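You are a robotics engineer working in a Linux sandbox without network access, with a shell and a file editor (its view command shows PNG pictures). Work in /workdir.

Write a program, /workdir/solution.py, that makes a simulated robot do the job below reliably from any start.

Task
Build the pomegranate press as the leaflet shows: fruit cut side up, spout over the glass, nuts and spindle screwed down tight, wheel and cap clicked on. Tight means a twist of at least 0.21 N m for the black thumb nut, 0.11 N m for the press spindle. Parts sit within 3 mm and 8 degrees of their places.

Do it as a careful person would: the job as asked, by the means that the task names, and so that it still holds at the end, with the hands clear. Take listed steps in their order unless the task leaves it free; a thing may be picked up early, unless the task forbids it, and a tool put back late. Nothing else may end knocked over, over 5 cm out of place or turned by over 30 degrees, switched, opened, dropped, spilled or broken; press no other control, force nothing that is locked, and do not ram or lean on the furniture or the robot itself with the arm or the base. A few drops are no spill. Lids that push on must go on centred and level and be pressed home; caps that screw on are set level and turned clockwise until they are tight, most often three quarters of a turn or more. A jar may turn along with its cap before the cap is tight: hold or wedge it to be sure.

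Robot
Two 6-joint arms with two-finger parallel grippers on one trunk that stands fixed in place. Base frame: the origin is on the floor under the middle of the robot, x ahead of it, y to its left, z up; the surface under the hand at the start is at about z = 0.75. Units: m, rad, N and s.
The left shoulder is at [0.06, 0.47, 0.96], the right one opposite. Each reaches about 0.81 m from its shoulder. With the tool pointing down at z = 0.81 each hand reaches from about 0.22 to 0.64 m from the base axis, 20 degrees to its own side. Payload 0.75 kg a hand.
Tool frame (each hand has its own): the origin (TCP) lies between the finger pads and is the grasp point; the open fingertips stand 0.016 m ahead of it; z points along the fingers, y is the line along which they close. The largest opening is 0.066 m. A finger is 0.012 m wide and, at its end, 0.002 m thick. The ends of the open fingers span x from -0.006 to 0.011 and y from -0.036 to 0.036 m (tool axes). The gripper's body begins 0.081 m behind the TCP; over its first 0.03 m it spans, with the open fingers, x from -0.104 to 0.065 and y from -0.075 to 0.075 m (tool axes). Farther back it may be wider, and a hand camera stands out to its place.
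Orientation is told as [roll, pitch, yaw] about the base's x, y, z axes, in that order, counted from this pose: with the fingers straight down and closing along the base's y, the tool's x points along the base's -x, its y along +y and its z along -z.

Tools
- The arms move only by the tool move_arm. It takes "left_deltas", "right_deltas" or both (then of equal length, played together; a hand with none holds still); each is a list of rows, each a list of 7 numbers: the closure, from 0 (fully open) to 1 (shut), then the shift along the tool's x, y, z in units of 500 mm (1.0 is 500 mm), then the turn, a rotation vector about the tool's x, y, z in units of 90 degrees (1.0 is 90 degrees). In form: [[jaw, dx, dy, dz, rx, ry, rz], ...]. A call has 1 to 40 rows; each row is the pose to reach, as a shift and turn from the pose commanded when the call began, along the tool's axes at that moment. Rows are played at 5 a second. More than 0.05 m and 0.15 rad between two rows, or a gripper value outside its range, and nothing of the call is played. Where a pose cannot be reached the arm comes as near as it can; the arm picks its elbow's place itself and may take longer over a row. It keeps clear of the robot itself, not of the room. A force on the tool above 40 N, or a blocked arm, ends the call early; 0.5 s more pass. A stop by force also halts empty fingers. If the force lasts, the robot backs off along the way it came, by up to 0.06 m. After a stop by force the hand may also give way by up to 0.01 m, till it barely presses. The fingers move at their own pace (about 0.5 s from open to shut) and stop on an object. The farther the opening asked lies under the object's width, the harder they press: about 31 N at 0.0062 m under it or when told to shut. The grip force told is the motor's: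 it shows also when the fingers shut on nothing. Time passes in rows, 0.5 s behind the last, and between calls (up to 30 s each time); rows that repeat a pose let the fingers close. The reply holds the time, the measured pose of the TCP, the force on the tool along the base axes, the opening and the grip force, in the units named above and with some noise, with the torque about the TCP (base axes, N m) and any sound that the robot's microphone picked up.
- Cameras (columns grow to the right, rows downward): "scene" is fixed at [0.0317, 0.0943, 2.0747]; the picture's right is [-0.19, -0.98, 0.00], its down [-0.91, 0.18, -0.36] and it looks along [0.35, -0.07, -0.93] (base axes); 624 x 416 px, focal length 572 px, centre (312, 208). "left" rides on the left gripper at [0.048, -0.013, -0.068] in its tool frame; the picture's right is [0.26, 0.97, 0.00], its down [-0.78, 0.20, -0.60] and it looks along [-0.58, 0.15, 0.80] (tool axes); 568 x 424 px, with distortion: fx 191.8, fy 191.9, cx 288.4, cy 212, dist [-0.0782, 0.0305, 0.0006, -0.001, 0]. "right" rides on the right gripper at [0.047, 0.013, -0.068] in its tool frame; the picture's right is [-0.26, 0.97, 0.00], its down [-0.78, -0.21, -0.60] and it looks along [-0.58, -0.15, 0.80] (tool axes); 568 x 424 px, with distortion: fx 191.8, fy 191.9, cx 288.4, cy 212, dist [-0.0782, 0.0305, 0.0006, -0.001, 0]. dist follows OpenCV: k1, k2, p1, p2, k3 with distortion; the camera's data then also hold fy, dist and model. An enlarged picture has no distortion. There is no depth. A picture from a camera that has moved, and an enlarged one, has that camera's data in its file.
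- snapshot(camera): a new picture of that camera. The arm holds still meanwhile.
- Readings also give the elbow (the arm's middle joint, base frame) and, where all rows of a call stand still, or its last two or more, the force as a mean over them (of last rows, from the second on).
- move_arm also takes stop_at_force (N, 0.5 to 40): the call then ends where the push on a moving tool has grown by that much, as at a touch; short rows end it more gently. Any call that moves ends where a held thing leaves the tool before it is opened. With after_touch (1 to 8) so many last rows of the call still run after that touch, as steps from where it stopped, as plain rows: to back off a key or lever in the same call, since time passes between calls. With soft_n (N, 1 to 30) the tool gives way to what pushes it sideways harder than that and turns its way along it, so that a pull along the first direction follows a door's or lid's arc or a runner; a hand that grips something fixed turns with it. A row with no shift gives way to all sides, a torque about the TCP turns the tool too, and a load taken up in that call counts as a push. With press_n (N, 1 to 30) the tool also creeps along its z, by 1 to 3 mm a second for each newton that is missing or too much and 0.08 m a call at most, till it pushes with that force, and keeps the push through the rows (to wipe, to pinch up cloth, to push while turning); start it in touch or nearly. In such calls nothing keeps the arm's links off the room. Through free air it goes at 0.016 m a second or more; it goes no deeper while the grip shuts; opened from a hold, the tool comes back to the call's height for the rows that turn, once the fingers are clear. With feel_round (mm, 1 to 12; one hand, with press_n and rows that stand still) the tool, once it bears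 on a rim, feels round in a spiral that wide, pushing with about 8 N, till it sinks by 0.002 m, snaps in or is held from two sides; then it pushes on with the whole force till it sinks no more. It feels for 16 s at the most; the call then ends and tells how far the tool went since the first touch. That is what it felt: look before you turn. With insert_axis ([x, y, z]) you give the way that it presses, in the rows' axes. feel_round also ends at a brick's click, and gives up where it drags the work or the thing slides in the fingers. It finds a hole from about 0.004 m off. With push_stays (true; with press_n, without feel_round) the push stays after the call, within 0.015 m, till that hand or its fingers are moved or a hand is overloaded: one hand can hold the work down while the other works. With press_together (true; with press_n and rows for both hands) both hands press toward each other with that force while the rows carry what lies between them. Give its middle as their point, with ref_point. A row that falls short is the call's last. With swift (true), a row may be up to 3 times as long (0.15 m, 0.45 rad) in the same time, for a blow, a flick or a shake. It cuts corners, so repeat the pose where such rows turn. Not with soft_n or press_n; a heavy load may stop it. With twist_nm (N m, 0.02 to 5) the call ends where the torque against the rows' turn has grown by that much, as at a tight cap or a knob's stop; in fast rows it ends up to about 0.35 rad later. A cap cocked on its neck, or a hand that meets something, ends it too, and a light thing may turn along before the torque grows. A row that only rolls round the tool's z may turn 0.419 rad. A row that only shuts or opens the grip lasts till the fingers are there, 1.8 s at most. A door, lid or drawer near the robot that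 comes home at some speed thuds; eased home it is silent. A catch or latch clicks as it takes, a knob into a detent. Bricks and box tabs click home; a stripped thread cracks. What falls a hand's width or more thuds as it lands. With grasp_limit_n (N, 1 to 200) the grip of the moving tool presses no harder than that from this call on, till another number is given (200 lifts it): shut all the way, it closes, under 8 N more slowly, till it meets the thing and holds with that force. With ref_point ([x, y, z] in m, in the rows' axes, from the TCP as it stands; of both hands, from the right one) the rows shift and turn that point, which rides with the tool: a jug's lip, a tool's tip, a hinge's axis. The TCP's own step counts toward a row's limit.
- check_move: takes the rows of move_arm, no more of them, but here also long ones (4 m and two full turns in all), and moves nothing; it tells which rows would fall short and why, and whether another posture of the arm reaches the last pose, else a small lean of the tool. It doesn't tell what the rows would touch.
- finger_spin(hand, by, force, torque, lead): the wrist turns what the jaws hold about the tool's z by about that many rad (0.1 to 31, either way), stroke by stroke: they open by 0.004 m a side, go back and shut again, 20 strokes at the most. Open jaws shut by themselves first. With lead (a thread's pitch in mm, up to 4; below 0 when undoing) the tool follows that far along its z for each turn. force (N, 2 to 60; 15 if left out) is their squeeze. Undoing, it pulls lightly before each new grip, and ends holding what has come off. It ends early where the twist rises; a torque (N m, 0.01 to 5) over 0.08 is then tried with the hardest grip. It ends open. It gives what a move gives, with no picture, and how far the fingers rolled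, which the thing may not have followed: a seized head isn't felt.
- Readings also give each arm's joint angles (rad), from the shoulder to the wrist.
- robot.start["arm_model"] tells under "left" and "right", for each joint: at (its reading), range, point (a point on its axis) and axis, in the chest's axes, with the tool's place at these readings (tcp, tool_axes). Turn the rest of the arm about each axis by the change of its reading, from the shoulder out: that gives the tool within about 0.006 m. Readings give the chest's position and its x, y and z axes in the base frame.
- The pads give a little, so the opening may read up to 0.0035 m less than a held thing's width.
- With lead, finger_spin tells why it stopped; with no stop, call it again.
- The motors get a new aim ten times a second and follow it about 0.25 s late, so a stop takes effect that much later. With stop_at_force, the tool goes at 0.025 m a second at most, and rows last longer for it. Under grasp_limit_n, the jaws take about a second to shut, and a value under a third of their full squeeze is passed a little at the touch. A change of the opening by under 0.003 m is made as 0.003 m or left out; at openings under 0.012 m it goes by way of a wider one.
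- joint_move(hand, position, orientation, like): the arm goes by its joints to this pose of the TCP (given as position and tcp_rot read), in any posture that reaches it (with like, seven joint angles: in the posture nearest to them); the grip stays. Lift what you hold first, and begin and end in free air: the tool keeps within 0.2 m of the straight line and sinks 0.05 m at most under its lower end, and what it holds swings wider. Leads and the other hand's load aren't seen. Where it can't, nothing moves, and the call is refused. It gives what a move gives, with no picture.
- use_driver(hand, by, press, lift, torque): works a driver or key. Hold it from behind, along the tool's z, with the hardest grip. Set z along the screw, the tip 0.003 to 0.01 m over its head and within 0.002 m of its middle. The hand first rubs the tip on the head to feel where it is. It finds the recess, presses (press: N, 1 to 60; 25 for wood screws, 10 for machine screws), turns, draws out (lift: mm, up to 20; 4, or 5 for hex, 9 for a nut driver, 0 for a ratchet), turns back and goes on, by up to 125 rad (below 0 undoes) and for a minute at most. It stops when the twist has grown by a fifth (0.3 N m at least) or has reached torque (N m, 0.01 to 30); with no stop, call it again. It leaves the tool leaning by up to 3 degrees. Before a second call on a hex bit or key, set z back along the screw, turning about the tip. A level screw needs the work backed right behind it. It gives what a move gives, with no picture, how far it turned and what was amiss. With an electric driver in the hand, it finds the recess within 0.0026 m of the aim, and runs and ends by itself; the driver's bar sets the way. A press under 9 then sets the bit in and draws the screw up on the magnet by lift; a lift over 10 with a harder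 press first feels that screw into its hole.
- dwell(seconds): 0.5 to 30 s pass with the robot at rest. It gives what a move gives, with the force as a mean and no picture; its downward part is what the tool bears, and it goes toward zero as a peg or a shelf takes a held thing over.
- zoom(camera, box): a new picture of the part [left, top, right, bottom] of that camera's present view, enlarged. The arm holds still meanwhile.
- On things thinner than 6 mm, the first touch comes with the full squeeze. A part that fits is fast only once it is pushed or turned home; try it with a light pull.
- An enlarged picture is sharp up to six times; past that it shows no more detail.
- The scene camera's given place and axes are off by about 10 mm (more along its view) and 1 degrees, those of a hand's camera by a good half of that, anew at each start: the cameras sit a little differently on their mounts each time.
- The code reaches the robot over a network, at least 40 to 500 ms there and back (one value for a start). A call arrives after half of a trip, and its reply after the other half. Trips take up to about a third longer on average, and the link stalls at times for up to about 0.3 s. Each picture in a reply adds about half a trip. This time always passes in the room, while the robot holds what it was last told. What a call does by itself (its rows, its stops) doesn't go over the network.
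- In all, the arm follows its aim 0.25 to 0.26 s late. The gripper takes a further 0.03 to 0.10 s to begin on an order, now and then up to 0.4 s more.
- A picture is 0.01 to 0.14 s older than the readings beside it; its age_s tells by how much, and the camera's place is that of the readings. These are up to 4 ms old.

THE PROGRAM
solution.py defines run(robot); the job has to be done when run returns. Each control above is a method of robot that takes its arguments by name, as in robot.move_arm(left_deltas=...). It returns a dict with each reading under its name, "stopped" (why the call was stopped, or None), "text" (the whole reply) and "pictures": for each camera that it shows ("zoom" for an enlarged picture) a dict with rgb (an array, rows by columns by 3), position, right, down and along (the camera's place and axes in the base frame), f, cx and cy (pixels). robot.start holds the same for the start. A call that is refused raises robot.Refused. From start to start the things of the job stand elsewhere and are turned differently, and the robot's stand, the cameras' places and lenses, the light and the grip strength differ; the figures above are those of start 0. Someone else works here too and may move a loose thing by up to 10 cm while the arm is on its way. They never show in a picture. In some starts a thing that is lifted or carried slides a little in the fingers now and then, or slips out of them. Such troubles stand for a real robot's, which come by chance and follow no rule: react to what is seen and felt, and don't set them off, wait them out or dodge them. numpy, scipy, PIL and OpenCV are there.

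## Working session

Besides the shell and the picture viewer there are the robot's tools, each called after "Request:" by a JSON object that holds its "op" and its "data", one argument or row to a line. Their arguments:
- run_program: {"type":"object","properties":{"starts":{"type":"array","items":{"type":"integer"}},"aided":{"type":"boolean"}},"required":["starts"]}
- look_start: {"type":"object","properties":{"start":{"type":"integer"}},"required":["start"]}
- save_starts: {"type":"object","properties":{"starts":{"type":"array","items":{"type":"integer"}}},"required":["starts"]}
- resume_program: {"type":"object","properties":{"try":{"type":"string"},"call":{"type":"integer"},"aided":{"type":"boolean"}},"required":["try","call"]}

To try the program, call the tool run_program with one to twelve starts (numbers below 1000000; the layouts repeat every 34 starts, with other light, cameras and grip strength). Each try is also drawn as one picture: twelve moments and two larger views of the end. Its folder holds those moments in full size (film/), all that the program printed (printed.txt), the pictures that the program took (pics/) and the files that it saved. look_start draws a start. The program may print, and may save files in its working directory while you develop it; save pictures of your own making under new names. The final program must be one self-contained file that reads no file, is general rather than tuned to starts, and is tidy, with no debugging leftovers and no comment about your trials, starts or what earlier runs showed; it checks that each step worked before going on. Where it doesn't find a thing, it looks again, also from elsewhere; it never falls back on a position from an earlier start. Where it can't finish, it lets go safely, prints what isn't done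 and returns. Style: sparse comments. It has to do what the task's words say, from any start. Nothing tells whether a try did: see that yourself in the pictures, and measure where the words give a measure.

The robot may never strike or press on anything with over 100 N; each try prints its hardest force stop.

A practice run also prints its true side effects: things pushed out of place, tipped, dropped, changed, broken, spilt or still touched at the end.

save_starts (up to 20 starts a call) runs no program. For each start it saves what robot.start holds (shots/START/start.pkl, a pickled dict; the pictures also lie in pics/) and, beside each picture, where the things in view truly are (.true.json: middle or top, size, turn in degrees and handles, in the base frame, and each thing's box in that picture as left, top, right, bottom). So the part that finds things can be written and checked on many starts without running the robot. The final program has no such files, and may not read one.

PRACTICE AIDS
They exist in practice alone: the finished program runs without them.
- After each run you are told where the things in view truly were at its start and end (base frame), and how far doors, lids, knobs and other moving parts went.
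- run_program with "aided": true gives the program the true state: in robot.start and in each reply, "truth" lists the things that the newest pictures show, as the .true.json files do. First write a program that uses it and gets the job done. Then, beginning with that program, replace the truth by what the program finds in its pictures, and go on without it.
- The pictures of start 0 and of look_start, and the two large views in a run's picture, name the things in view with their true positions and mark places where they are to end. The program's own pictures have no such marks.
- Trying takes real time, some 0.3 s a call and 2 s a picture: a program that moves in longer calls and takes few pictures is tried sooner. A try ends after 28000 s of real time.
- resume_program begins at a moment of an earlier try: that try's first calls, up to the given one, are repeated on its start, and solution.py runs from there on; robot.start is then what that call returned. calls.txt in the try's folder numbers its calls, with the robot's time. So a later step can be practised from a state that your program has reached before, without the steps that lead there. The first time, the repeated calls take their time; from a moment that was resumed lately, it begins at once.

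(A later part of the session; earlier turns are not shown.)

```bash
cd /workdir && cat src/f_plan.py src/h_cell.py
```

```text
# ---------------------------------------------------------------- keeping clear

def distances(points, obstacles, floor=True):
    """Signed distance from each point to the nearest obstacle or to the table."""
    x, y, hx, hy, r, wall, low, high, c, s = obstacles.T
    dx, dy, z = points[:, :1] - x, points[:, 1:2] - y, points[:, 2:]
    u, v = np.abs(c * dx + s * dy) - hx, np.abs(c * dy - s * dx) - hy
    side = np.hypot(np.maximum(u, 0), np.maximum(v, 0)) + np.minimum(np.maximum(u, v), 0) - r
    side = np.where(wall > 0, np.abs(side + wall / 2) - wall / 2, side)
    over = np.maximum(low - z, z - high)
    gap = np.hypot(np.maximum(side, 0), np.maximum(over, 0)) + np.minimum(np.maximum(side, over), 0)
    return np.minimum(gap.min(1, initial=1.0), points[:, 2] - TABLE if floor else 1.0)


def finger_skin():
    points = []
    for z in (*np.arange(15.5, -20, -3), -22, -27, -33, -40, -50, -60):
        s = (15.5 - max(z, -40)) / 55.5
        low, high = (-1.6 - 20.4 * s, 8.4 + 10.5 * s) if z > -45 else (-29, 26)
        points += [(x, y, z) for x in np.linspace(low, high, 3 + 2 * (z < -10)) for y in (5.5 * s, 1.8 + 24.6 * s)]
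    return np.array(points) * MM


def hand_balls():
    """Balls (middle and radius) that fill the gripper's body, its camera and its housing, with a margin."""
    balls = [(x, y, -96, 21) for x in (-10, 10) for y in np.linspace(-60, 60, 7)]
    balls += [(x, y, z, 20) for x, z in ((32, -85), (52, -76)) for y in (-14, 14)]
    balls += [(x, y, z, 22) for x, z in ((-35, -122), (-60, -127), (-88, -116), (-82, -135)) for y in (-10, 10)]
    balls += [(0, 0, z, 42) for z in (-125, -150, -175, -200)]
    return np.array(balls) * MM


FINGER_SKIN, HAND_BALLS = finger_skin(), hand_balls()


def finger_points(opening):
    return np.vstack([(FINGER_SKIN + (0, opening / 2, 0)) * (1, side, 1) for side in (-1, 1)])


def clearance(arm, q, obstacles, opening, load=None, exempt=None, floor=True):
    """How near the fingers, the held thing's points or the arm come to the obstacles.

    The fingers are not checked against the `exempt` obstacles, which they are meant to touch.
    """
    T, joints, _ = arm.links(q + arm.misreading(q))
    tips = apply(T, finger_points(opening) if load is None else np.vstack([finger_points(opening), load]))
    limb = joints[3] + np.linspace(0.1, 1, 8)[:, None] * (joints[2] - joints[3])
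    bulk = np.vstack([apply(T, HAND_BALLS[:, :3]), limb])
    everything = obstacles if exempt is None else np.vstack([obstacles, exempt])
    return min(distances(tips, obstacles, floor).min(), (distances(bulk, everything) - np.r_[HAND_BALLS[:, 3], [0.04] * 8]).min())


def lifted(arm, q, height):
    """The leg that raises the tool to a height, drawing it in toward the shoulder where it must."""
    T = arm.tool(q)
    inward = unit((arm.shoulder - T[:3, 3] + T[:3, 2] * TOOL_LENGTH) * (1, 1, 0))
    for pull in (0, 0.01, 0.025, 0.05, 0.09):
        leg = arm.leg(q, shifted(T, UP * max(height - T[2, 3], 0) + inward * pull))
        if leg is not None:
            return leg, pull > 0
    return None, False


def route(arm, start, goal, obstacles, opening, load=None, gap=0.012):
    """Legs from one set of joint readings to another: up no higher than needed, across, and down."""
    ends = [arm.tool(q) for q in (start, goal)]
    floor = [clearance(arm, q, obstacles, opening, load) for q in (start, goal)]

    def clear(leg, least):
        return all(clearance(arm, q, obstacles, opening, load) >= least for q in leg[::-1])

    low, high = sorted(T[2, 3] for T in ends)
    least = [min(f - 1.5 * MM, 4 * MM) for f in floor]
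    for loosely, height in itertools.product((load is None, True), [low, *np.arange(high, 1.2, 0.02)]):
        (up, _), (down, _) = lifted(arm, start, height), lifted(arm, goal, height)
        if up is None or down is None:
            continue
        options = [arm.leg(up[-1], arm.tool(down[-1]), turns) for turns in (0, 1, -1)]
        options = [leg for leg in options if leg is not None and np.abs(leg[-1] - down[-1]).max() < 0.05]
        if loosely:
            options.append(list(np.linspace(up[-1], down[-1], 2 + int(np.abs(up[-1] - down[-1]).max() / 0.03))))
        for across in options:
            if clear(across, gap) and clear(up, least[0]) and clear(down, least[1]):
                return [up, across, down[::-1]]
    return None


# ---------------------------------------------------------------- choosing grips

TILTS = np.array([0, -12, 12, -22, 22, -32, 32, -41, 41, -50, 50, -60, 60, -72, 72, -85, 85]) * DEG


def hand_pose(point, azimuth, tilt, grip=(0, 0, 0)):
    """The tool's pose with `grip` at the point; a positive tilt leans the hand back, away from the azimuth."""
    return frame(point, rz(azimuth) @ ry(-tilt) @ DOWN) @ frame(-np.array(grip, float))


def lean_of(T):
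    return math.atan2(-T[2, 0], -T[2, 2])


def grip_pose(kind, azimuth, tilt, side, slant):
    """The tool's pose in the frame of the thing that it grips; slanted jaws pinch a head across its rims or faces."""
    if slant:
        grip = (3.4 * MM, 0, (22.5 if abs(slant) > 1 else 10.5) * MM)
        return frame((0, 0, kind.at), rz(azimuth) @ rx(slant)) @ hand_pose((0, 0, 0), 0, tilt, grip)
    lift = 5 * MM * (abs(math.cos(tilt)) + abs(math.sin(tilt)) - 1) if kind.at < 0.013 else 0
    point = rz(azimuth) @ (0, side * kind.aside, kind.at + lift)
    return hand_pose(point, azimuth, tilt, (2.5 * MM * (tilt != 0), 0, 10.5 * MM))


def holds(thing, T):
    """The tilts, sides and slants by which a thing at this pose may be gripped."""
    found = list(itertools.product(TILTS, (1, -1) if thing.kind.aside else (1,), (0,)))
    if lies(T):
        found += [(sign * tilt * DEG, 1, 0) for tilt in (97, 110, 122, 133) for sign in (-1, 1)]
    if lies(T) and thing.name == "spindle":
        found += [(math.pi / 2, 1, sign * math.pi / 2) for sign in (-1, 1)]
        found += [(sign * tilt * DEG, 1, slant * DEG) for tilt in (30, 42, 124, 136) for sign in (-1, 1) for slant in (-70, -36, 36, 70)]
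    return found


def azimuths(thing, side):
    return [a for a in np.arange(24) * math.tau / 24 if thing.name != "pan" or side * math.cos(a) > -0.7]


def strain(q):
    """A price for postures near a straight elbow, a straight wrist or the end of a joint's travel."""
    ends = np.minimum(q - JOINT_LOW, JOINT_HIGH - q)[[0, 1, 3, 4, 5]]
    return 2 * math.exp((0.3 - q[2]) / 0.15) + 3 * math.exp(-abs(q[4]) / 0.2) + (q[4] < 0) + np.exp(-ends / 0.1).sum() + 0.1 * q[3] ** 2


class Stances:
    """The ways in which the arms can hold a thing at one pose and raise it straight by `rise`."""

    def __init__(self, thing, T, rise, obstacles, seat=False):
        self.thing, self.T, self.rise, self.seat, self.known = thing, T, rise, seat, {}
        self.opening, self.least = (thing.kind.ajar, -0.5 * MM) if seat else (thing.kind.open, 1.5 * MM)
        self.own = thing.obstacles(T)
        reach = norm(obstacles[:, :2] - T[:2, 3]) - norm(obstacles[:, 2:4]) - obstacles[:, 4]
        self.obstacles = obstacles[reach < 0.4]

    def price(self, arm, grip):
        T = self.T @ grip
        if abs(T[2, 1]) > 0.35 or T[2, 2] > 0.1 or apply(T, finger_points(self.opening))[:, 2].min() < TABLE - 1 * MM:
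            return math.inf
        q = arm.readings(T)
        top = None if q is None else arm.readings(raised(T, self.rise), q)
        if top is None or np.abs(top - q).max() > 1.2:
            return math.inf
        gap = 1.0
        for height in np.r_[0, self.rise, np.arange(0.035, TABLE + 0.2 - T[2, 3], 0.035)]:
            on_way = arm.readings(raised(T, height), q) if height else q
            if on_way is not None:
                spare = clearance(arm, on_way, self.obstacles, self.opening, exempt=self.own, floor=False)
                gap = min(gap, spare - 4 * MM * (height > self.rise + 0.01))
            if gap < self.least:
                return math.inf
        lean = lean_of(T)
        price = 4 * math.exp(-gap / (5 * MM)) + max(strain(q), strain(top)) + (lean / 0.8) ** 2 + 0.6 * max(lean, 0) + 3 * abs(T[2, 1])
        if self.seat and len(self.thing.kind.marks):
            marks = apply(inv(grip), self.thing.kind.marks)
            price += (~arm.covers(marks) | fingers(self.thing.kind.width, 2).hides(marks, arm.mount[:3, 3])).sum()
        return price

    def options(self, arm, hold):
        key = arm, hold
            prices = [(self.price(arm, grip_pose(self.thing.kind, a, *hold)), a) for a in azimuths(self.thing, hold[1])]
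            self.known[key] = sorted(option for option in prices if option[0] < math.inf)


class Carry:
    """Which arm takes a thing, by which grip, and by how much it turns a round thing on the way."""

    def __init__(self, price, arm, grip, turn):
        self.price, self.arm, self.grip, self.turn = price, arm, grip, turn


def carries(arms, source, target):
    """The ways to take a thing from one pose to another in one go, the cheapest first."""
    kind, found = source.thing.kind, []
    for hold, arm in itertools.product(holds(source.thing, source.T), arms):
        if not lies(target.T) and any((hold[0] / 0.8) ** 2 > carry.price for carry in found) or not source.options(arm, hold):
            continue
        for (first, a), (second, b) in itertools.product(source.options(arm, hold), target.options(arm, hold)):
            turn = wrap(b - a)
            if not kind.symmetry or abs(math.remainder(turn, kind.symmetry)) < 1e-6:
                swing = norm(rotvec(target.T[:3, :3] @ rz(turn) @ source.T[:3, :3].T))
                found.append(Carry(first + second + 0.1 * swing + (hold[2] != 0), arm, (a, *hold), turn))
    return sorted(found, key=lambda carry: carry.price)


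# ---------------------------------------------------------------- the workplace

TRUNK = np.array([[0, 0, 0.18, 0.7, 0, 0, 0, 0.85, 1, 0]] + [[0.06, y, 0, 0, 0.1, 0, 0, 1.04, 1, 0] for y in (-0.47, 0.47)])
PARTS = ["glass", "strainer", "pan", "disc", "fruit", "basket", "plate", "column", "column", "crossbar",
         "washer", "washer", "nut", "nut", "spindle", "wheel", "cap"]


class Cell:
    """Knows the arms, the cameras and where the things are."""

    def __init__(self, robot):
        self.robot = robot
        self.arms = [Arm(robot, side) for side in HANDS]
        self.camera = FixedCamera(robot.start["pictures"]["scene"])
        self.calibration = Calibration([*self.arms, self.camera])
        self.base = Thing("base")
        self.things = [self.base]
        self.clutter, self.rack, self.ground = TRUNK, None, None

    def obstacles(self, *without):
        standing = [t for t in self.things if t.T is not None and t.holder is None and t not in without]
        return np.vstack([self.clutter] + [t.obstacles() for t in standing])

    def rest(self, arm):
        return arm.readings(hand_pose((0.15, -0.62 * arm.sign, 1.08), -0.9 * arm.sign, 0))

    def park(self, arm):
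        if norm(arm.q - self.rest(arm)) > 0.1:
            self.travel(arm, self.rest(arm), False)

    def travel(self, arm, goal, alone=True, **options):
        for other in self.arms:
            if alone and other is not arm:
                self.park(other)
        legs = route(arm, arm.q, goal, self.obstacles(), arm.opening, arm.load(), **options)
        if legs is None:
            raise Trouble(f"no free way for the {arm.side} arm")
        arm.follow(legs)

    def make_room(self):
        for arm in self.arms:
            up, _ = lifted(arm, arm.q, 1.06)
            up = up or [arm.q]
            arm.follow([up, list(np.linspace(up[-1], self.rest(arm), 40))])

    def viewpoints(self, arm, place, marks):
        """Joint readings, well above everything near a place, from which the hand's camera shows these marks."""
        random, found, hand = np.random.default_rng(1), [], fingers(FULL_OPENING, 3)
        for _ in range(4000):
            point = place + random.uniform((-0.26, -0.22, 0.25), (0, 0.22, 0.32))
            T = hand_pose(point, random.uniform(-2.2, 2.2), random.uniform(-35, 50) * DEG)
            q = arm.readings(T) if 0.28 < point[0] < 0.6 else None
            if q is None or q[2] < 0.6 or abs(q[3]) > 1.3 or abs(q[5]) > 2.6 or q[4] < 0.4:
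                continue
            local = apply(inv(arm.camera(q)[0]), marks)
            if (np.abs(local[:, :2]) < (0.95, 0.75) * local[:, 2:]).all():
                if hand.hides(apply(inv(T), marks), arm.mount[:3, 3]).mean() < 0.1:
                    found.append(q)
        return [q for q in found[:200] if clearance(arm, q, self.obstacles(), FULL_OPENING) > 0.04]

    def sight_base(self, arm):
        calibration, place = self.calibration, len(self.calibration.places) - 1
        T, doubt = calibration.places[place], calibration.doubt(arm, arm.q, place)
        blur = 2 * norm(doubt[:3]).max()
        view = arm.look(np.vstack([apply(T, BASE.corners) + d for d in np.r_[np.eye(3), -np.eye(3)] * blur]), 1.05)
        fit = locate([(view, arm.blockers())], BASE, T, doubt, 6)
        keep(view, [(BASE, fit.T)], "cal")  #DBG
        log(f"sight {arm.side} score {fit.score:.2f} n {fit.count} surprise {fit.surprise:.1f} {mmdeg(offset(T, fit.T))}")  #DBG
        if fit.score < 0.32 or fit.count < 60:
            return False
        calibration.add(arm, arm.q, place, view, fit)
        self.base.T = calibration.places[place]
        return True

    def sight_fingers(self, arm):
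        shape = Shape(*fingers(arm.opening).solids[::2])
        view = arm.look(apply(arm.T, [(x, y, z) for x in (-0.01, 0.02) for y in (-0.045, 0.045) for z in (-0.015, 0.02)]))
        fit = locate([(view, ())], shape, arm.T, self.calibration.doubt(arm, arm.q, None))
        keep(view, [(shape, fit.T)], "fingers")  #DBG
        log(f"fingers {arm.side} score {fit.score:.2f} n {fit.count} surprise {fit.surprise:.1f} {mmdeg(offset(arm.T, fit.T))}")  #DBG
        if fit.score > 0.4:
            self.calibration.add(arm, arm.q, None, view, fit)

    def calibrate(self, arm, views=7):
        """Looks at the base from the postures that tell the most about the arm's errors."""
        calibration, done = self.calibration, 0
        options = self.viewpoints(arm, self.base.T[:3, 3], apply(self.base.T, self.base.kind.skin[::9]))

        def worth(q):
            C, target, J = calibration.chain_of(arm, q, len(calibration.places) - 1)
            far = norm(C[:3, 3] - target[:3, 3]) / 0.3
            J = np.linalg.solve(spread(0.5 * far ** 2, 0.15 * far), J)
            return np.linalg.slogdet(np.eye(6) + J @ calibration.covariance @ J.T)[1] - 0.2 * norm(q - arm.q)

        for _ in range(min(views + 5, len(options))):
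            q = options.pop(max(range(len(options)), key=lambda k: worth(options[k])))
            self.travel(arm, q, gap=0.035)
            done += self.sight_base(arm)
            if done in (4, 6):
                self.sight_fingers(arm)
            if done == views:
                return calibration.weed()
        raise Trouble(f"the {arm.side} camera does not find the base")

    def get_bearings(self):
        self.make_room()
        view = overview(self.robot, self.camera)
        fit = find_base(TopView(view))
        if fit is None:
            raise Trouble("the base is not to be seen")
        self.calibration.new_place(fit.T)
        self.calibration.add(self.camera, None, len(self.calibration.places) - 1, view, fit)
        self.base.T = self.calibration.places[-1]
        for arm in self.arms:
            self.calibrate(arm)
        self.rack = Thing("rack", level(find_rack(self.look_over()).T))
        self.things += [self.rack] + [Thing(name) for name in PARTS]
        for name, seats in RACK_SEATS.items():
            for thing, at in zip(self.named(name), seats):
                thing.mount(self.rack, frame(np.array(at) * MM))

    def named(self, name):
        return [thing for thing in self.things if thing.name == name]

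    def look_over(self):
        for arm in self.arms:
            self.park(arm)
        view = overview(self.robot, self.camera)
        keep(view, [], "over")  #DBG
        return TopView(view)

    def assembly(self, carrier, skip=None):
        """The shape of the base or the rack with all that sits on it, and those things."""
        things = [t for t in self.things if t.parent is carrier and t is not skip]
        return Shape(*carrier.kind.shape.solids, *[Posed(t.kind.shape, t.pose) for t in things]), things

    def follow_up(self, top, carrier, finder):
        """Notices when the base or the rack has been moved."""
        shape, _ = self.assembly(carrier)
        fit = top.fit(shape, level(carrier.T), shift=3, turn=1)
        log(f"  {carrier.name} {fit.score:.2f} {mmdeg(offset(level(carrier.T), fit.T))}")  #DBG
        anew = finder(top) if fit.score < 0.4 else None
        if anew is not None:
            anew = top.fit(shape, level(anew.T), shift=3, turn=1)
            log(f"  {carrier.name} anew {anew.score:.2f} {mmdeg(offset(level(carrier.T), anew.T))}")  #DBG
            fit = anew if anew.score > fit.score + 0.1 else fit
        move = offset(carrier.T, fit.T)
        if fit.score > 0.3 and (norm(move[:2]) > 5 * MM or abs(move[5]) > 2 * DEG):
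            carrier.T = level(fit.T)

    def search(self, thing):
        """Looks for a thing with the hands' cameras, first where the press and the rack hide the table from above."""
        eye, known = self.camera.nominal[:3, 3], [t for t in self.things if t.T is not None]
        behind = [level(t.T)[:3, 3] + 0.11 * unit((t.T[:3, 3] - eye) * (1, 1, 0)) for t in (self.base, self.rack)]
        for place in behind + [np.array([0.48, y, TABLE]) for y in (0.35, 0.05, -0.25)]:
            marks = place + [0.06 * heading(a) for a in range(6)]

            def worth(option):
                C = option[0].camera(option[1])[0]
                hidden = np.any([t.kind.shape.hides(apply(inv(t.T), marks), apply(inv(t.T), C[:3, 3])) for t in known], 0)
                return unit(C[:3, 3] - place)[2] - C[2, 2] - hidden.mean()

            options = [(arm, q) for arm in self.arms for q in self.viewpoints(arm, place + (0.1, 0, 0), marks)[:40]]
            if options:
                arm, q = max(options, key=worth)
                self.travel(arm, q, gap=0.035)
                view = arm.look(place + 2.5 * (marks - place))
                keep(view, [], "search")  #DBG
                for found in survey(TopView(view), [thing], known):
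                    thing.T = found.T
                    return
        raise Trouble(f"the {thing.name} is not to be seen")

    def take_stock(self):
        """Finds the loose parts anew; one that is hidden from above is taken to be where it was last seen."""
        top = self.look_over()
        self.follow_up(top, self.base, find_base)
        self.follow_up(top, self.rack, find_rack)
        loose = [t for t in self.things if t.name in PARTS and t.parent is None]
        known = [t for t in self.things if t not in loose]
        found, hidden = survey(top, loose, known), top.cover([t for t in known if t is not self.rack])
        self.clutter, self.ground = np.vstack([TRUNK, find_clutter(top, known + found)]), Ground(top)
        pairs = [(1 if old.T is None else norm(offset(old.T, new.T)[:3]), old, new)
                 for old in loose for new in found if old.name == new.name]
        for _, old, new in sorted(pairs, key=lambda pair: pair[0]):
            if old in loose and new in found:
                if old.T is None or not lies(new.T) or norm(apply(inv(old.T) @ new.T, new.kind.skin) - new.kind.skin).max() > 0.012:
                    old.T = new.T
                loose.remove(old)
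                found.remove(new)
        for thing in loose:
            if thing.T is not None and hidden[top.cover([thing], 0)].sum() < 0.25 * top.cover([thing], 0).sum():
                thing.T = None
            log(f"not found {thing.name} {thing.T is not None}")  #DBG

    def blockers(self, arm, *skip):
        return arm.blockers() + [(t.kind.shape, t.T) for t in self.things if t.T is not None and t not in skip]

    def aim(self, arm, thing, margin):
        corners = apply(thing.T, thing.kind.skin)
        return arm.look(np.vstack([corners + d for d in np.r_[np.eye(3), -np.eye(3)] * margin]), 1.05)

    def sight(self, arm, thing, shift, turn, view=None, axes=None):
        """Fits a thing to a picture of the hand's camera; shift and turn tell how sure its pose is."""
        view = view or self.aim(arm, thing, 2.5 * max(shift) * MM)
        doubt = lever(apply(thing.T, (0, 0, thing.kind.at)), thing.T[:3, 3]) @ spread(shift, turn, axes)
        sights = [(view, self.blockers(arm, thing))]
        fit = locate(sights, thing.kind.shape, thing.T, doubt)
        if fit.score < 0.5:
            wider = locate(sights, thing.kind.shape, thing.T, 4 * doubt, 8)
            log(f"  wider {fit.score:.2f} {wider.score:.2f} n {fit.count} {wider.count} {mmdeg(offset(fit.T, wider.T))}")  #DBG
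            fit = wider if wider.score > fit.score + 0.15 and wider.count > 0.6 * fit.count else fit
        keep(view, [(thing.kind.shape, fit.T)], thing.name)  #DBG
        log(f"  sight {thing.name} score {fit.score:.2f} n {fit.count} surprise {fit.surprise:.1f} {mmdeg(offset(thing.T, fit.T))}")  #DBG
        return fit

    def sight_press(self, arm, shift=2.0, turn=0.4, views=(), skip=None):
        """Measures the base, with all that is built on it, where the hand's camera sees it now."""
        shape, built = self.assembly(self.base, skip)
        views = [self.aim(arm, self.base, 2 * shift * MM), *views]
        blockers = self.blockers(arm, self.base, *built)
        prior, middle = level(self.base.T), self.base.T[:3, 3] + 0.1 * UP
        doubt = lever(middle, prior[:3, 3]) @ spread([shift, shift, 2], [0.4, 0.4, turn])
        fit = locate([(view, blockers) for view in views], shape, prior, doubt, 2)
        [keep(view, [(shape, fit.T)], "press") for view in views[::2]]  #DBG
        log(f"  sight press score {fit.score:.2f} n {fit.count} surprise {fit.surprise:.1f} {mmdeg(offset(prior, fit.T))}")  #DBG
        if fit.score < 0.25:
            raise Trouble("the press is not where it was")
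        self.base.T = fit.T
```

```bash
cd /workdir && cat src/i_skills.py src/j1_drag.py
```

```text
# ---------------------------------------------------------------- taking and setting down

HOVER = 6 * MM


def resting_poses(thing):
    """The ways in which a thing may be left on the table, at the origin."""
    kind = thing.kind
    if thing.name != "spindle" and not (thing.name == "column" and lies(thing.T)):
        return [frame((0, 0, TABLE), rz(yaw)) for yaw in np.arange(0, kind.symmetry or 0.1, 30 * DEG)]
    slope = math.asin(thing.T[2, 2]) if abs(thing.T[2, 2]) < 0.25 else 10 * DEG * (thing.name == "spindle")
    poses = [lying((0, 0, 0), yaw, slope, kind) for yaw in np.arange(8) * math.pi / 4]
    return [raised(T, TABLE - apply(T, kind.skin)[:, 2].min()) for T in poses]


class Handler(Cell):
    """Takes things and sets them down."""

    def lookout(self, arm, T, height, thing=None):
        """Joint readings for a look from over a pose of the tool: this high, or higher to take in the thing."""
        best = q = arm.readings(T)
        if q is None:
            raise Trouble("a pose is out of reach")
        for rise in (height / 2, *(height + np.arange(6) * 0.015)):
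            leg, _ = lifted(arm, q, T[2, 3] + rise)
            if leg is None:
                break
            best = leg[-1]
            if rise >= height and (thing is None or arm.covers(apply(inv(arm.tool(best)) @ thing.T, thing.kind.skin)).all()):
                break
        return best

    def find_close(self, arm, thing):
        """Measures a thing that is about to be taken; tells how far it is from where it was thought to be."""
        before = thing.T
        if lies(before):
            return self.find_lying_close(arm, thing)
        turn = 3 if thing.kind.symmetry else 0.01
        lean = 0.3 if thing.parent is None else 1.5
        fit = self.sight(arm, thing, [5, 5, 1.5], [lean, lean, turn])
        if fit.score < 0.25:
            thing.lose()
        thing.T = fit.T if thing.parent else level(fit.T, fit.T[2, 3])
        return norm(offset(before, fit.T)[:2])

    def find_lying_close(self, arm, thing):
        kind, before = thing.kind, thing.T
        view = self.aim(arm, thing, 0.015)
        centre = [*apply(before, (0, 0, kind.at)), math.atan2(before[1, 2], before[0, 2]), math.asin(before[2, 2])]
        fit = match_metal([(view, view.steeliness(2.5))], kind, centre, [5 * MM, 5 * MM, 3 * MM, 8 * DEG, 6 * DEG])
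        keep(view, [(kind.shape, fit.T)], thing.name)  #DBG
        log(f"  lying {thing.name} score {fit.score:.2f} tilt {tilt_of(fit.T) / DEG:.0f} {mmdeg(offset(before, fit.T))}")  #DBG
        if fit.score < 0.3:
            thing.lose()
        thing.T = fit.T
        return norm(apply(fit.T, (0, 0, kind.at)) - centre[:3])

    def grasp(self, arm, thing, grip):
        """Looks closely at a thing and brings the open fingers round it."""
        if arm.jaw > 0:
            arm.set_jaw(FULL_OPENING)
        for _ in range(2):
            goal = thing.T @ grip_pose(thing.kind, *grip)
            over = thing.obstacles()[:, 7].max() - goal[2, 3] + 0.022
            self.travel(arm, self.lookout(arm, goal, over + 0.015 + 0.03 * max(lean_of(goal), 0), thing))
            if self.find_close(arm, thing) < 0.012:
                return self.reach_round(arm, thing, grip)
            if self.source(thing).price(arm, grip_pose(thing.kind, *grip)) == math.inf:
                break
        raise Trouble(f"the {thing.name} has shifted")

    def reach_round(self, arm, thing, grip):
        goal = thing.T @ grip_pose(thing.kind, *grip)
        over = thing.obstacles()[:, 7].max() - goal[2, 3] + 0.022
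        arm.set_jaw(thing.kind.ajar if thing.parent is self.base else thing.kind.open)
        for T in (raised(goal, over - 0.002), raised(goal, over - 0.008)):
            if arm.readings(T, arm.q) is not None:
                arm.line(T)
                break
        arm.settle(raised(goal, arm.T[2, 3] - goal[2, 3]), within=1.0 * MM, slack=4 * MM, tries=3)
        arm.line(raised(goal, 1.0 * MM), 0.008)
        arm.settle(goal, within=0.8 * MM, slack=1.2 * MM, tries=4)

    def close_on(self, arm, thing, grip):
        kind, play = thing.kind, (15 if grip[3] else 5) * MM
        arm.set_jaw(0, kind.force)
        if not max(kind.width - play, 0.4 * kind.width) < arm.opening < kind.width + play:
            self.release(arm, thing)
            raise Trouble(f"the fingers did not close on the {thing.name}")
        thing.mount(arm)
        thing.pose[1, 3] -= apply(thing.pose, rz(grip[0]) @ (0, grip[2] * kind.aside, kind.at))[1]
        arm.held, arm.gripped, arm.as_taken = thing, arm.opening, thing.pose.copy()

    def pick(self, arm, thing, grip):
        log(f"pick {thing.name} {arm.side} az {grip[0] / DEG:.0f} tilt {grip[1] / DEG:.0f} {grip[2]}")  #DBG
        rise = self.rise_of(thing)
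        self.grasp(arm, thing, grip)
        self.close_on(arm, thing, grip)
        self.lift(arm, raised(arm.T, rise))

    def lift(self, arm, goal):
        """Goes up to a pose, and on till the readings show that it has got there."""
        arm.line(goal, 0.008)
        if goal[2, 3] - arm.T[2, 3] > 3 * MM:
            arm.settle(goal, within=3 * MM, slack=3 * MM, tries=3)

    def rise_of(self, thing):
        """How far a thing has to go straight up to come free."""
        if thing.parent is self.rack:
            return (0.045 if thing.name == "column" else 0.008) + HOVER
        return 0.012 if thing.parent is None else max(thing.seat.start()[2, 3] + thing.seat.rise - thing.pose[2, 3], 0) + HOVER

    def withdraw(self, arm, thing):
        height = thing.obstacles()[:, 7].max() + 0.022
        for T in (raised(arm.T, max(height - arm.T[2, 3], 0.005)), raised(arm.T, 0.012)):
            if arm.readings(T, arm.q) is not None:
                return arm.line(T, 0.012)

    def sight_held(self, arm):
        thing = arm.held
        view = self.aim(arm, thing, 8 * MM)
        fit = self.sight(arm, thing, [1.5, 0.5, 1.5], [3 if thing.kind.aside else 1, 3, 1.5], view, arm.T[:3, :3])
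        if fit.score < 0.2:
            raise Trouble(f"the {thing.name} does not sit in the fingers as it should")
        thing.T = fit.T
        return view

    def put(self, arm, parent):
        thing, arm.held = arm.held, None
        thing.mount(parent)
        self.release(arm, thing)

    def release(self, arm, thing):
        arm.set_jaw(thing.kind.ajar)
        arm.relax()
        self.withdraw(arm, thing)
        arm.set_jaw(FULL_OPENING)

    def sink(self, arm, goal, depth, speed, **options):
        """Lowers the tool toward `depth` under the goal; tells how far above the goal it has stayed."""
        leg = arm.leg(arm.q, raised(goal, -depth))
        if leg is None:
            raise Trouble("the way down is out of reach")
        arm.follow([leg], speed, free=False, **options)
        log(f"  sink {mmdeg(-arm.stray(goal, (0, 0, 0.01)))}")  #DBG
        return arm.T[2, 3] - goal[2, 3]

    def set_down(self, arm, T, measure=True):
        """Stands the held thing on the table."""
        thing = arm.held
        self.travel(arm, self.lookout(arm, raised(T, 0.012) @ inv(thing.pose), 0.015))
        if measure and not lies(T):
            self.sight_held(arm)
        goal = T @ inv(thing.pose)
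        arm.line(raised(goal, 5 * MM), 0.012)
        self.sink(arm, goal, 3.5 * MM, 0.003)
        self.put(arm, None)
        thing.T = thing.T if lies(T) else level(thing.T)

    def spots(self, thing, near, avoid=None, count=10):
        """Free poses on the table for a thing, well apart, and as near to a point as may be."""
        step = 4 * MM
        grid = np.stack(np.meshgrid(np.arange(0.2, 0.7, step), np.arange(-0.5, 0.6, step), indexing="ij"), -1)
        points = np.c_[grid.reshape(-1, 2), np.full(grid[..., 0].size, TABLE)]
        others = self.obstacles(thing) if avoid is None else np.vstack([self.obstacles(thing), avoid])
        others[:, 6] = 0
        inland, bare = self.ground(points)
        room = np.float32(np.min([distances(points, others, False), inland + 0.004, bare + 0.014], 0).reshape(grid.shape[:2]))
        attitudes, found = resting_poses(thing), []
        for T in attitudes:
            footprint = np.zeros((81, 81), np.uint8)
            for skin in thing.kind.skins:
                cv2.fillConvexPoly(footprint, cv2.convexHull(np.int32(apply(T, skin)[:, 1::-1] / step + 40.5)), 1)
            free = cv2.erode(room, footprint, borderValue=0)
            price = np.where(free > 0.015, norm(grid - near[:2]) + 3 * np.maximum(0.04 - free, 0), np.inf)
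            for _ in range(max(count // len(attitudes), count // 3)):
                if price.min() < np.inf:
                    spot = grid[np.unravel_index(price.argmin(), price.shape)]
                    found.append(shifted(T, (*spot, 0)))
                    price[norm(grid - spot) < 0.045] = np.inf
        return found

    def stances(self, thing, T, rise, seat=False):
        return Stances(thing, T, rise, self.obstacles(thing), seat)

    def source(self, thing):
        return self.stances(thing, thing.T, self.rise_of(thing), thing.parent is self.base)

    def move_over(self, carry, thing, spot):
        self.pick(carry.arm, thing, carry.grip)
        self.set_down(carry.arm, spot @ frame(R=rz(carry.turn)))

    def put_away(self, arm):
        """Leaves the held thing on a free spot; one that has rolled far in the fingers is left for the table to right."""
        thing = arm.held
        for measure, pose in ((True, thing.pose), (False, arm.as_taken)):
            thing.pose, options = pose, []
            tips = apply(inv(pose), finger_points(arm.opening))[:, 2].min()
            for spot in self.spots(thing, arm.T[:3, 3]):
                spot = spot if lies(spot) else raised(spot, max(0.0, 0.5 * MM - tips))
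                stances = self.stances(thing, spot, 0.02)
                for turn in np.arange(0, math.tau, thing.kind.symmetry or 15 * DEG):
                    options.append((stances.price(arm, frame(R=rz(turn)) @ inv(pose)), spot @ frame(R=rz(turn))))
            price, spot = min(options, key=lambda option: option[0], default=(math.inf, None))
            if price < math.inf:
                return self.set_down(arm, spot, measure)
        raise Trouble(f"there is no place to put the {thing.name} down")

    def let_go(self):
        """Gets both hands empty and up from the things."""
        for arm in self.arms:
            if arm.held is None and arm.jaw > 0:
                arm.set_jaw(min(arm.opening + 0.01, FULL_OPENING))
                arm.relax()
                arm.follow([lifted(arm, arm.q, max(1.0, arm.T[2, 3]))[0] or [arm.q, arm.q]])
                arm.set_jaw(FULL_OPENING)
        for arm in self.arms:
            if arm.held is not None:
                self.put_away(arm)


# ---------------------------------------------------------------- pulling the base within reach

ROD_GRIP = (3 * MM, 0, 7 * MM)


def backed_off(G):
    """A pose of the tool on a rod, drawn back along the fingers till they are clear of it."""
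    return G @ frame((0, 0, -min(0.035 / max(norm(G[:2, 2]), 0.01), (0.22 - G[2, 3]) / -G[2, 2])))


def between(A, B, share):
    return nudged(A, offset(A, B) * share)


class Mover(Handler):
    """Clears the way and slides the base to where a hand can stand upright over its screws."""

    def headroom(self, T):
        """How much reach is to spare for turning the spindle and both nuts with an upright hand."""
        spare = []
        for x, height in ((0, 0.252), (-ROD_X * MM, 0.225), (ROD_X * MM, 0.225)):
            wrist = apply(T, (x, 0, height + TOOL_LENGTH))
            spare.append(max(0.599 - norm(wrist - arm.shoulder) for arm in self.arms))
        return min(spare)

    def sweep(self, goal):
        rows = np.array([self.base.obstacles(between(self.base.T, goal, s))[0] for s in np.linspace(0, 1, 12)])
        rows[:, 6:8] = 0, 2
        return rows

    def in_the_way(self, goal, margin=0.012):
        """The things that the base would come close to; it may leave from beside one."""
        rows, found = self.sweep(goal), []
        for thing in self.things:
            if thing is not self.base and thing.parent is None and thing.T is not None:
                skin = apply(thing.T, thing.kind.skin)
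                if distances(skin, rows, floor=False).min() < margin:
                    gaps = np.array([distances(skin, row[None], floor=False).min() for row in rows])
                    least = max(gaps[0], 0) - 1 * MM + 0.15 * norm(rows[:, :2] - rows[0, :2])
                    found += [thing] if (gaps < np.minimum(least, margin))[1:].any() else []
        return found

    def stages(self, T):
        """The obstacles of the base at this pose, and then those that each step adds."""
        return [self.base.obstacles(T)] + [Thing(seat.name, T @ seat.pose()).obstacles() for seat in seats()]

    def shut_in(self, T):
        """The parts from which the press, built at this pose, would keep the hands when their turn comes."""
        def effort(thing, press):
            source, best = Stances(thing, thing.T, self.rise_of(thing), np.vstack([self.clutter, self.rack.obstacles(), *press])), 10
            for hold, arm in itertools.product(holds(thing, thing.T), self.arms):
                if best > 2:
                    best = min([best] + [price for price, _ in source.options(arm, hold)])
            return best

        stages, moved = self.stages(T), self.in_the_way(T)
        parts = [t for t in self.things if t.name in PARTS and t.T is not None and t.parent is None and t not in moved]
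        return [t for t in parts if effort(t, stages[:PARTS.index(t.name) + 2]) > effort(t, []) + 1.5]

    def choose_stand(self):
        """Where the press is to be built, and the parts that it would shut in there."""
        options, now, tried = [], yaw_of(self.base.T), []
        for x, y in itertools.product(np.arange(0.33, 0.52, 0.008), np.arange(-0.2, 0.28, 0.008)):
            T = frame((x, y, TABLE), rz(math.copysign(math.pi / 2, math.sin(now))))
            spare = self.headroom(T)
            if spare > 2 * MM and self.ground(apply(T, self.base.kind.skins[0]))[0].min() > 3 * MM:
                moved = self.in_the_way(T)
                if self.rack not in moved:
                    options.append((len(moved) + 25 * abs(y) + 8 * x + 3 * math.exp(-spare / 0.004), T))
        for price, T in sorted(options, key=lambda option: option[0]):
            if all(norm(offset(T, other)) > 0.025 and price < total for total, other, _ in tried):
                parts = self.shut_in(T)
                tried.append((price + 2 * len(parts), T, parts))
        if not tried:
            raise Trouble("there is no room for the base within reach")
        return min(tried, key=lambda option: option[0])[1:]

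    def put_aside(self, thing, stand):
        """Takes a thing clear of the base's way to the stand; tells whether a place for it was found."""
        source, options = self.source(thing), []
        obstacles = np.vstack([self.obstacles(thing), *self.stages(stand)[:PARTS.index(thing.name) + 1]])
        for spot in self.spots(thing, thing.T[:3, 3], self.sweep(stand)):
            ways = carries(self.arms, source, Stances(thing, spot, 0.02, obstacles))
            options += [(way.price + 6 * norm(spot[:2, 3] - thing.T[:2, 3]), way, spot) for way in ways[:1]]
        if options:
            _, way, spot = min(options, key=lambda option: option[0])
            self.move_over(way, thing, spot)
        return bool(options)

    def rod_grips(self, arm, goal):
        """Poses of the tool on the rod of its side, in the base's frame, with the jaws closing along the pull."""
        x = max((-ROD_X * MM, ROD_X * MM), key=lambda x: -arm.sign * apply(self.base.T, (x, 0, 0))[1])
        poses, others, options = [between(self.base.T, goal, s) for s in (0, 0.33, 0.67, 1)], self.obstacles(self.base), []
        pull = unit(apply(goal, (x, 0, 0)) - apply(self.base.T, (x, 0, 0))) @ poses[1][:3, :3]
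        for height, tilt, azimuth in itertools.product((0.1, 0.125, 0.15, 0.165), TILTS, np.arange(24) * math.tau / 24):
            G, price, q = hand_pose((x, 0, height), azimuth, tilt, ROD_GRIP), 0, None
            askew = 1 - (G[:3, 1] @ pull) ** 2
            stations = [(T, G) for T in poses] + [(T, backed_off(G)) for T in (poses[0], goal)]
            for T, pose in stations if askew < 0.6 else ():
                q = arm.readings(T @ pose, q)
                gap = 0 if q is None else clearance(arm, q, np.vstack([others, self.base.obstacles(T)]), 0.036)
                if gap < 6 * MM:
                    break
                price = max(price, strain(q) + 4 * math.exp(-gap / 0.008))
                if T is goal and pose is not G:
                    options.append((price + 25 * height + 0.3 * abs(tilt) + 8 * askew, G))
        return sorted(options, key=lambda option: option[0])[:40]

    def plan_drag(self, stand):
        """A pose on the way to the stand, as far as may be, and the grips by which the base gets there."""
        def apart(A, B):
            a, b = (apply(G, HAND_BALLS[:, :3]) for G in (A, B))
            return (norm(a[:, None] - b) - HAND_BALLS[:, 3:] - HAND_BALLS[:, 3]).min() > 0.012

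        for share in (1, 0.6, 0.3):
            goal = between(self.base.T, stand, share)
            pairs = itertools.product(*[self.rod_grips(arm, goal) for arm in self.arms])
            pairs = [(p + r, A, B) for (p, A), (r, B) in pairs if apart(A, B)]
            if pairs:
                return goal, dict(zip(self.arms, min(pairs, key=lambda pair: pair[0])[1:]))
        raise Trouble("the hands cannot reach the rods of the base")

    def drag(self, stand):
        goal, grips = self.plan_drag(stand)
        log("drag", [(round(G[2, 3], 2), round(tilt_of(G @ frame(R=DOWN)) / DEG), round(abs(G[1, 1]), 2)) for G in grips.values()])  #DBG
        for arm, G in grips.items():
            self.travel(arm, self.lookout(arm, self.base.T @ backed_off(G), 0), alone=arm is self.arms[0])
            self.sight_press(arm, 5, 2)
            arm.set_jaw(0.036)
            arm.line(self.base.T @ backed_off(G))
            arm.line(self.base.T @ G)
            arm.settle(self.base.T @ G, within=1 * MM, slack=2 * MM, tries=3)
        for arm in self.arms:
            arm.set_jaw(0, 200)
        holds, aim = [inv(self.base.T) @ arm.T for arm in self.arms], self.base.T
        for _ in range(2):
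            start, aim = aim, nudged(aim, offset(self.base.T, goal))
            if not all(3 * MM < arm.opening < 11 * MM for arm in self.arms) or not self.haul(holds, start, aim):
                break
            log(f"  hauled {mmdeg(offset(goal, self.base.T))}")  #DBG
        for arm in self.arms:
            arm.set_jaw(0.036)
            arm.relax()
        for arm, G in grips.items():
            arm.line(arm.T @ inv(G) @ backed_off(G))
            arm.set_jaw(FULL_OPENING)
        self.park(self.arms[1])
        self.sight_press(self.arms[0], 8, 5)

    def haul(self, holds, start, end):
        """Moves both hands with the base and reckons its pose from theirs; tells whether they got through."""
        count = int(max(norm(offset(start, end)[:3]) / 0.005, norm(offset(start, end)[3:]) / 0.02)) + 1
        for steps in np.array_split(np.r_[np.arange(1, count + 1), count] / count, count // 38 + 1):
            paths = [[arm.readings(between(start, end, s) @ hold, arm.q) for s in steps] for arm, hold in zip(self.arms, holds)]
            if any(q is None for path in paths for q in path):
                return False
            orders = {arm: arm.rows(path) for arm, path in zip(self.arms, paths)}
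            reply = self.robot.move_arm(**{arm.side + "_deltas": rows for arm, (rows, _) in orders.items()})
            for arm, (_, aim) in orders.items():
                arm.took(reply, aim)
            a, c, b, d = (apply(T, ROD_GRIP) for T in holds + [arm.T for arm in self.arms])
            turn = math.atan2((d - b)[1], (d - b)[0]) - math.atan2((c - a)[1], (c - a)[0])
            self.base.T = level(frame((b + d) / 2, rz(turn)) @ frame(-(a + c) / 2))
            if reply["stopped"]:
                return False
        return True

    def bring_base_nearer(self):
        """Clears one thing away or, once the way is free, slides the base; tells whether it has done that."""
        stand, shut_in = self.choose_stand()
        blocking = self.in_the_way(stand)
        log(f"stand {stand[:2, 3] * 1e3} way {[t.name for t in blocking]} shut {[t.name for t in shut_in]}")  #DBG
        if any(self.put_aside(thing, stand) for thing in blocking + shut_in):
            return False
        if blocking:
            raise Trouble(f"there is no place to put the {blocking[0].name} aside")
        self.drag(stand)
        return True
```

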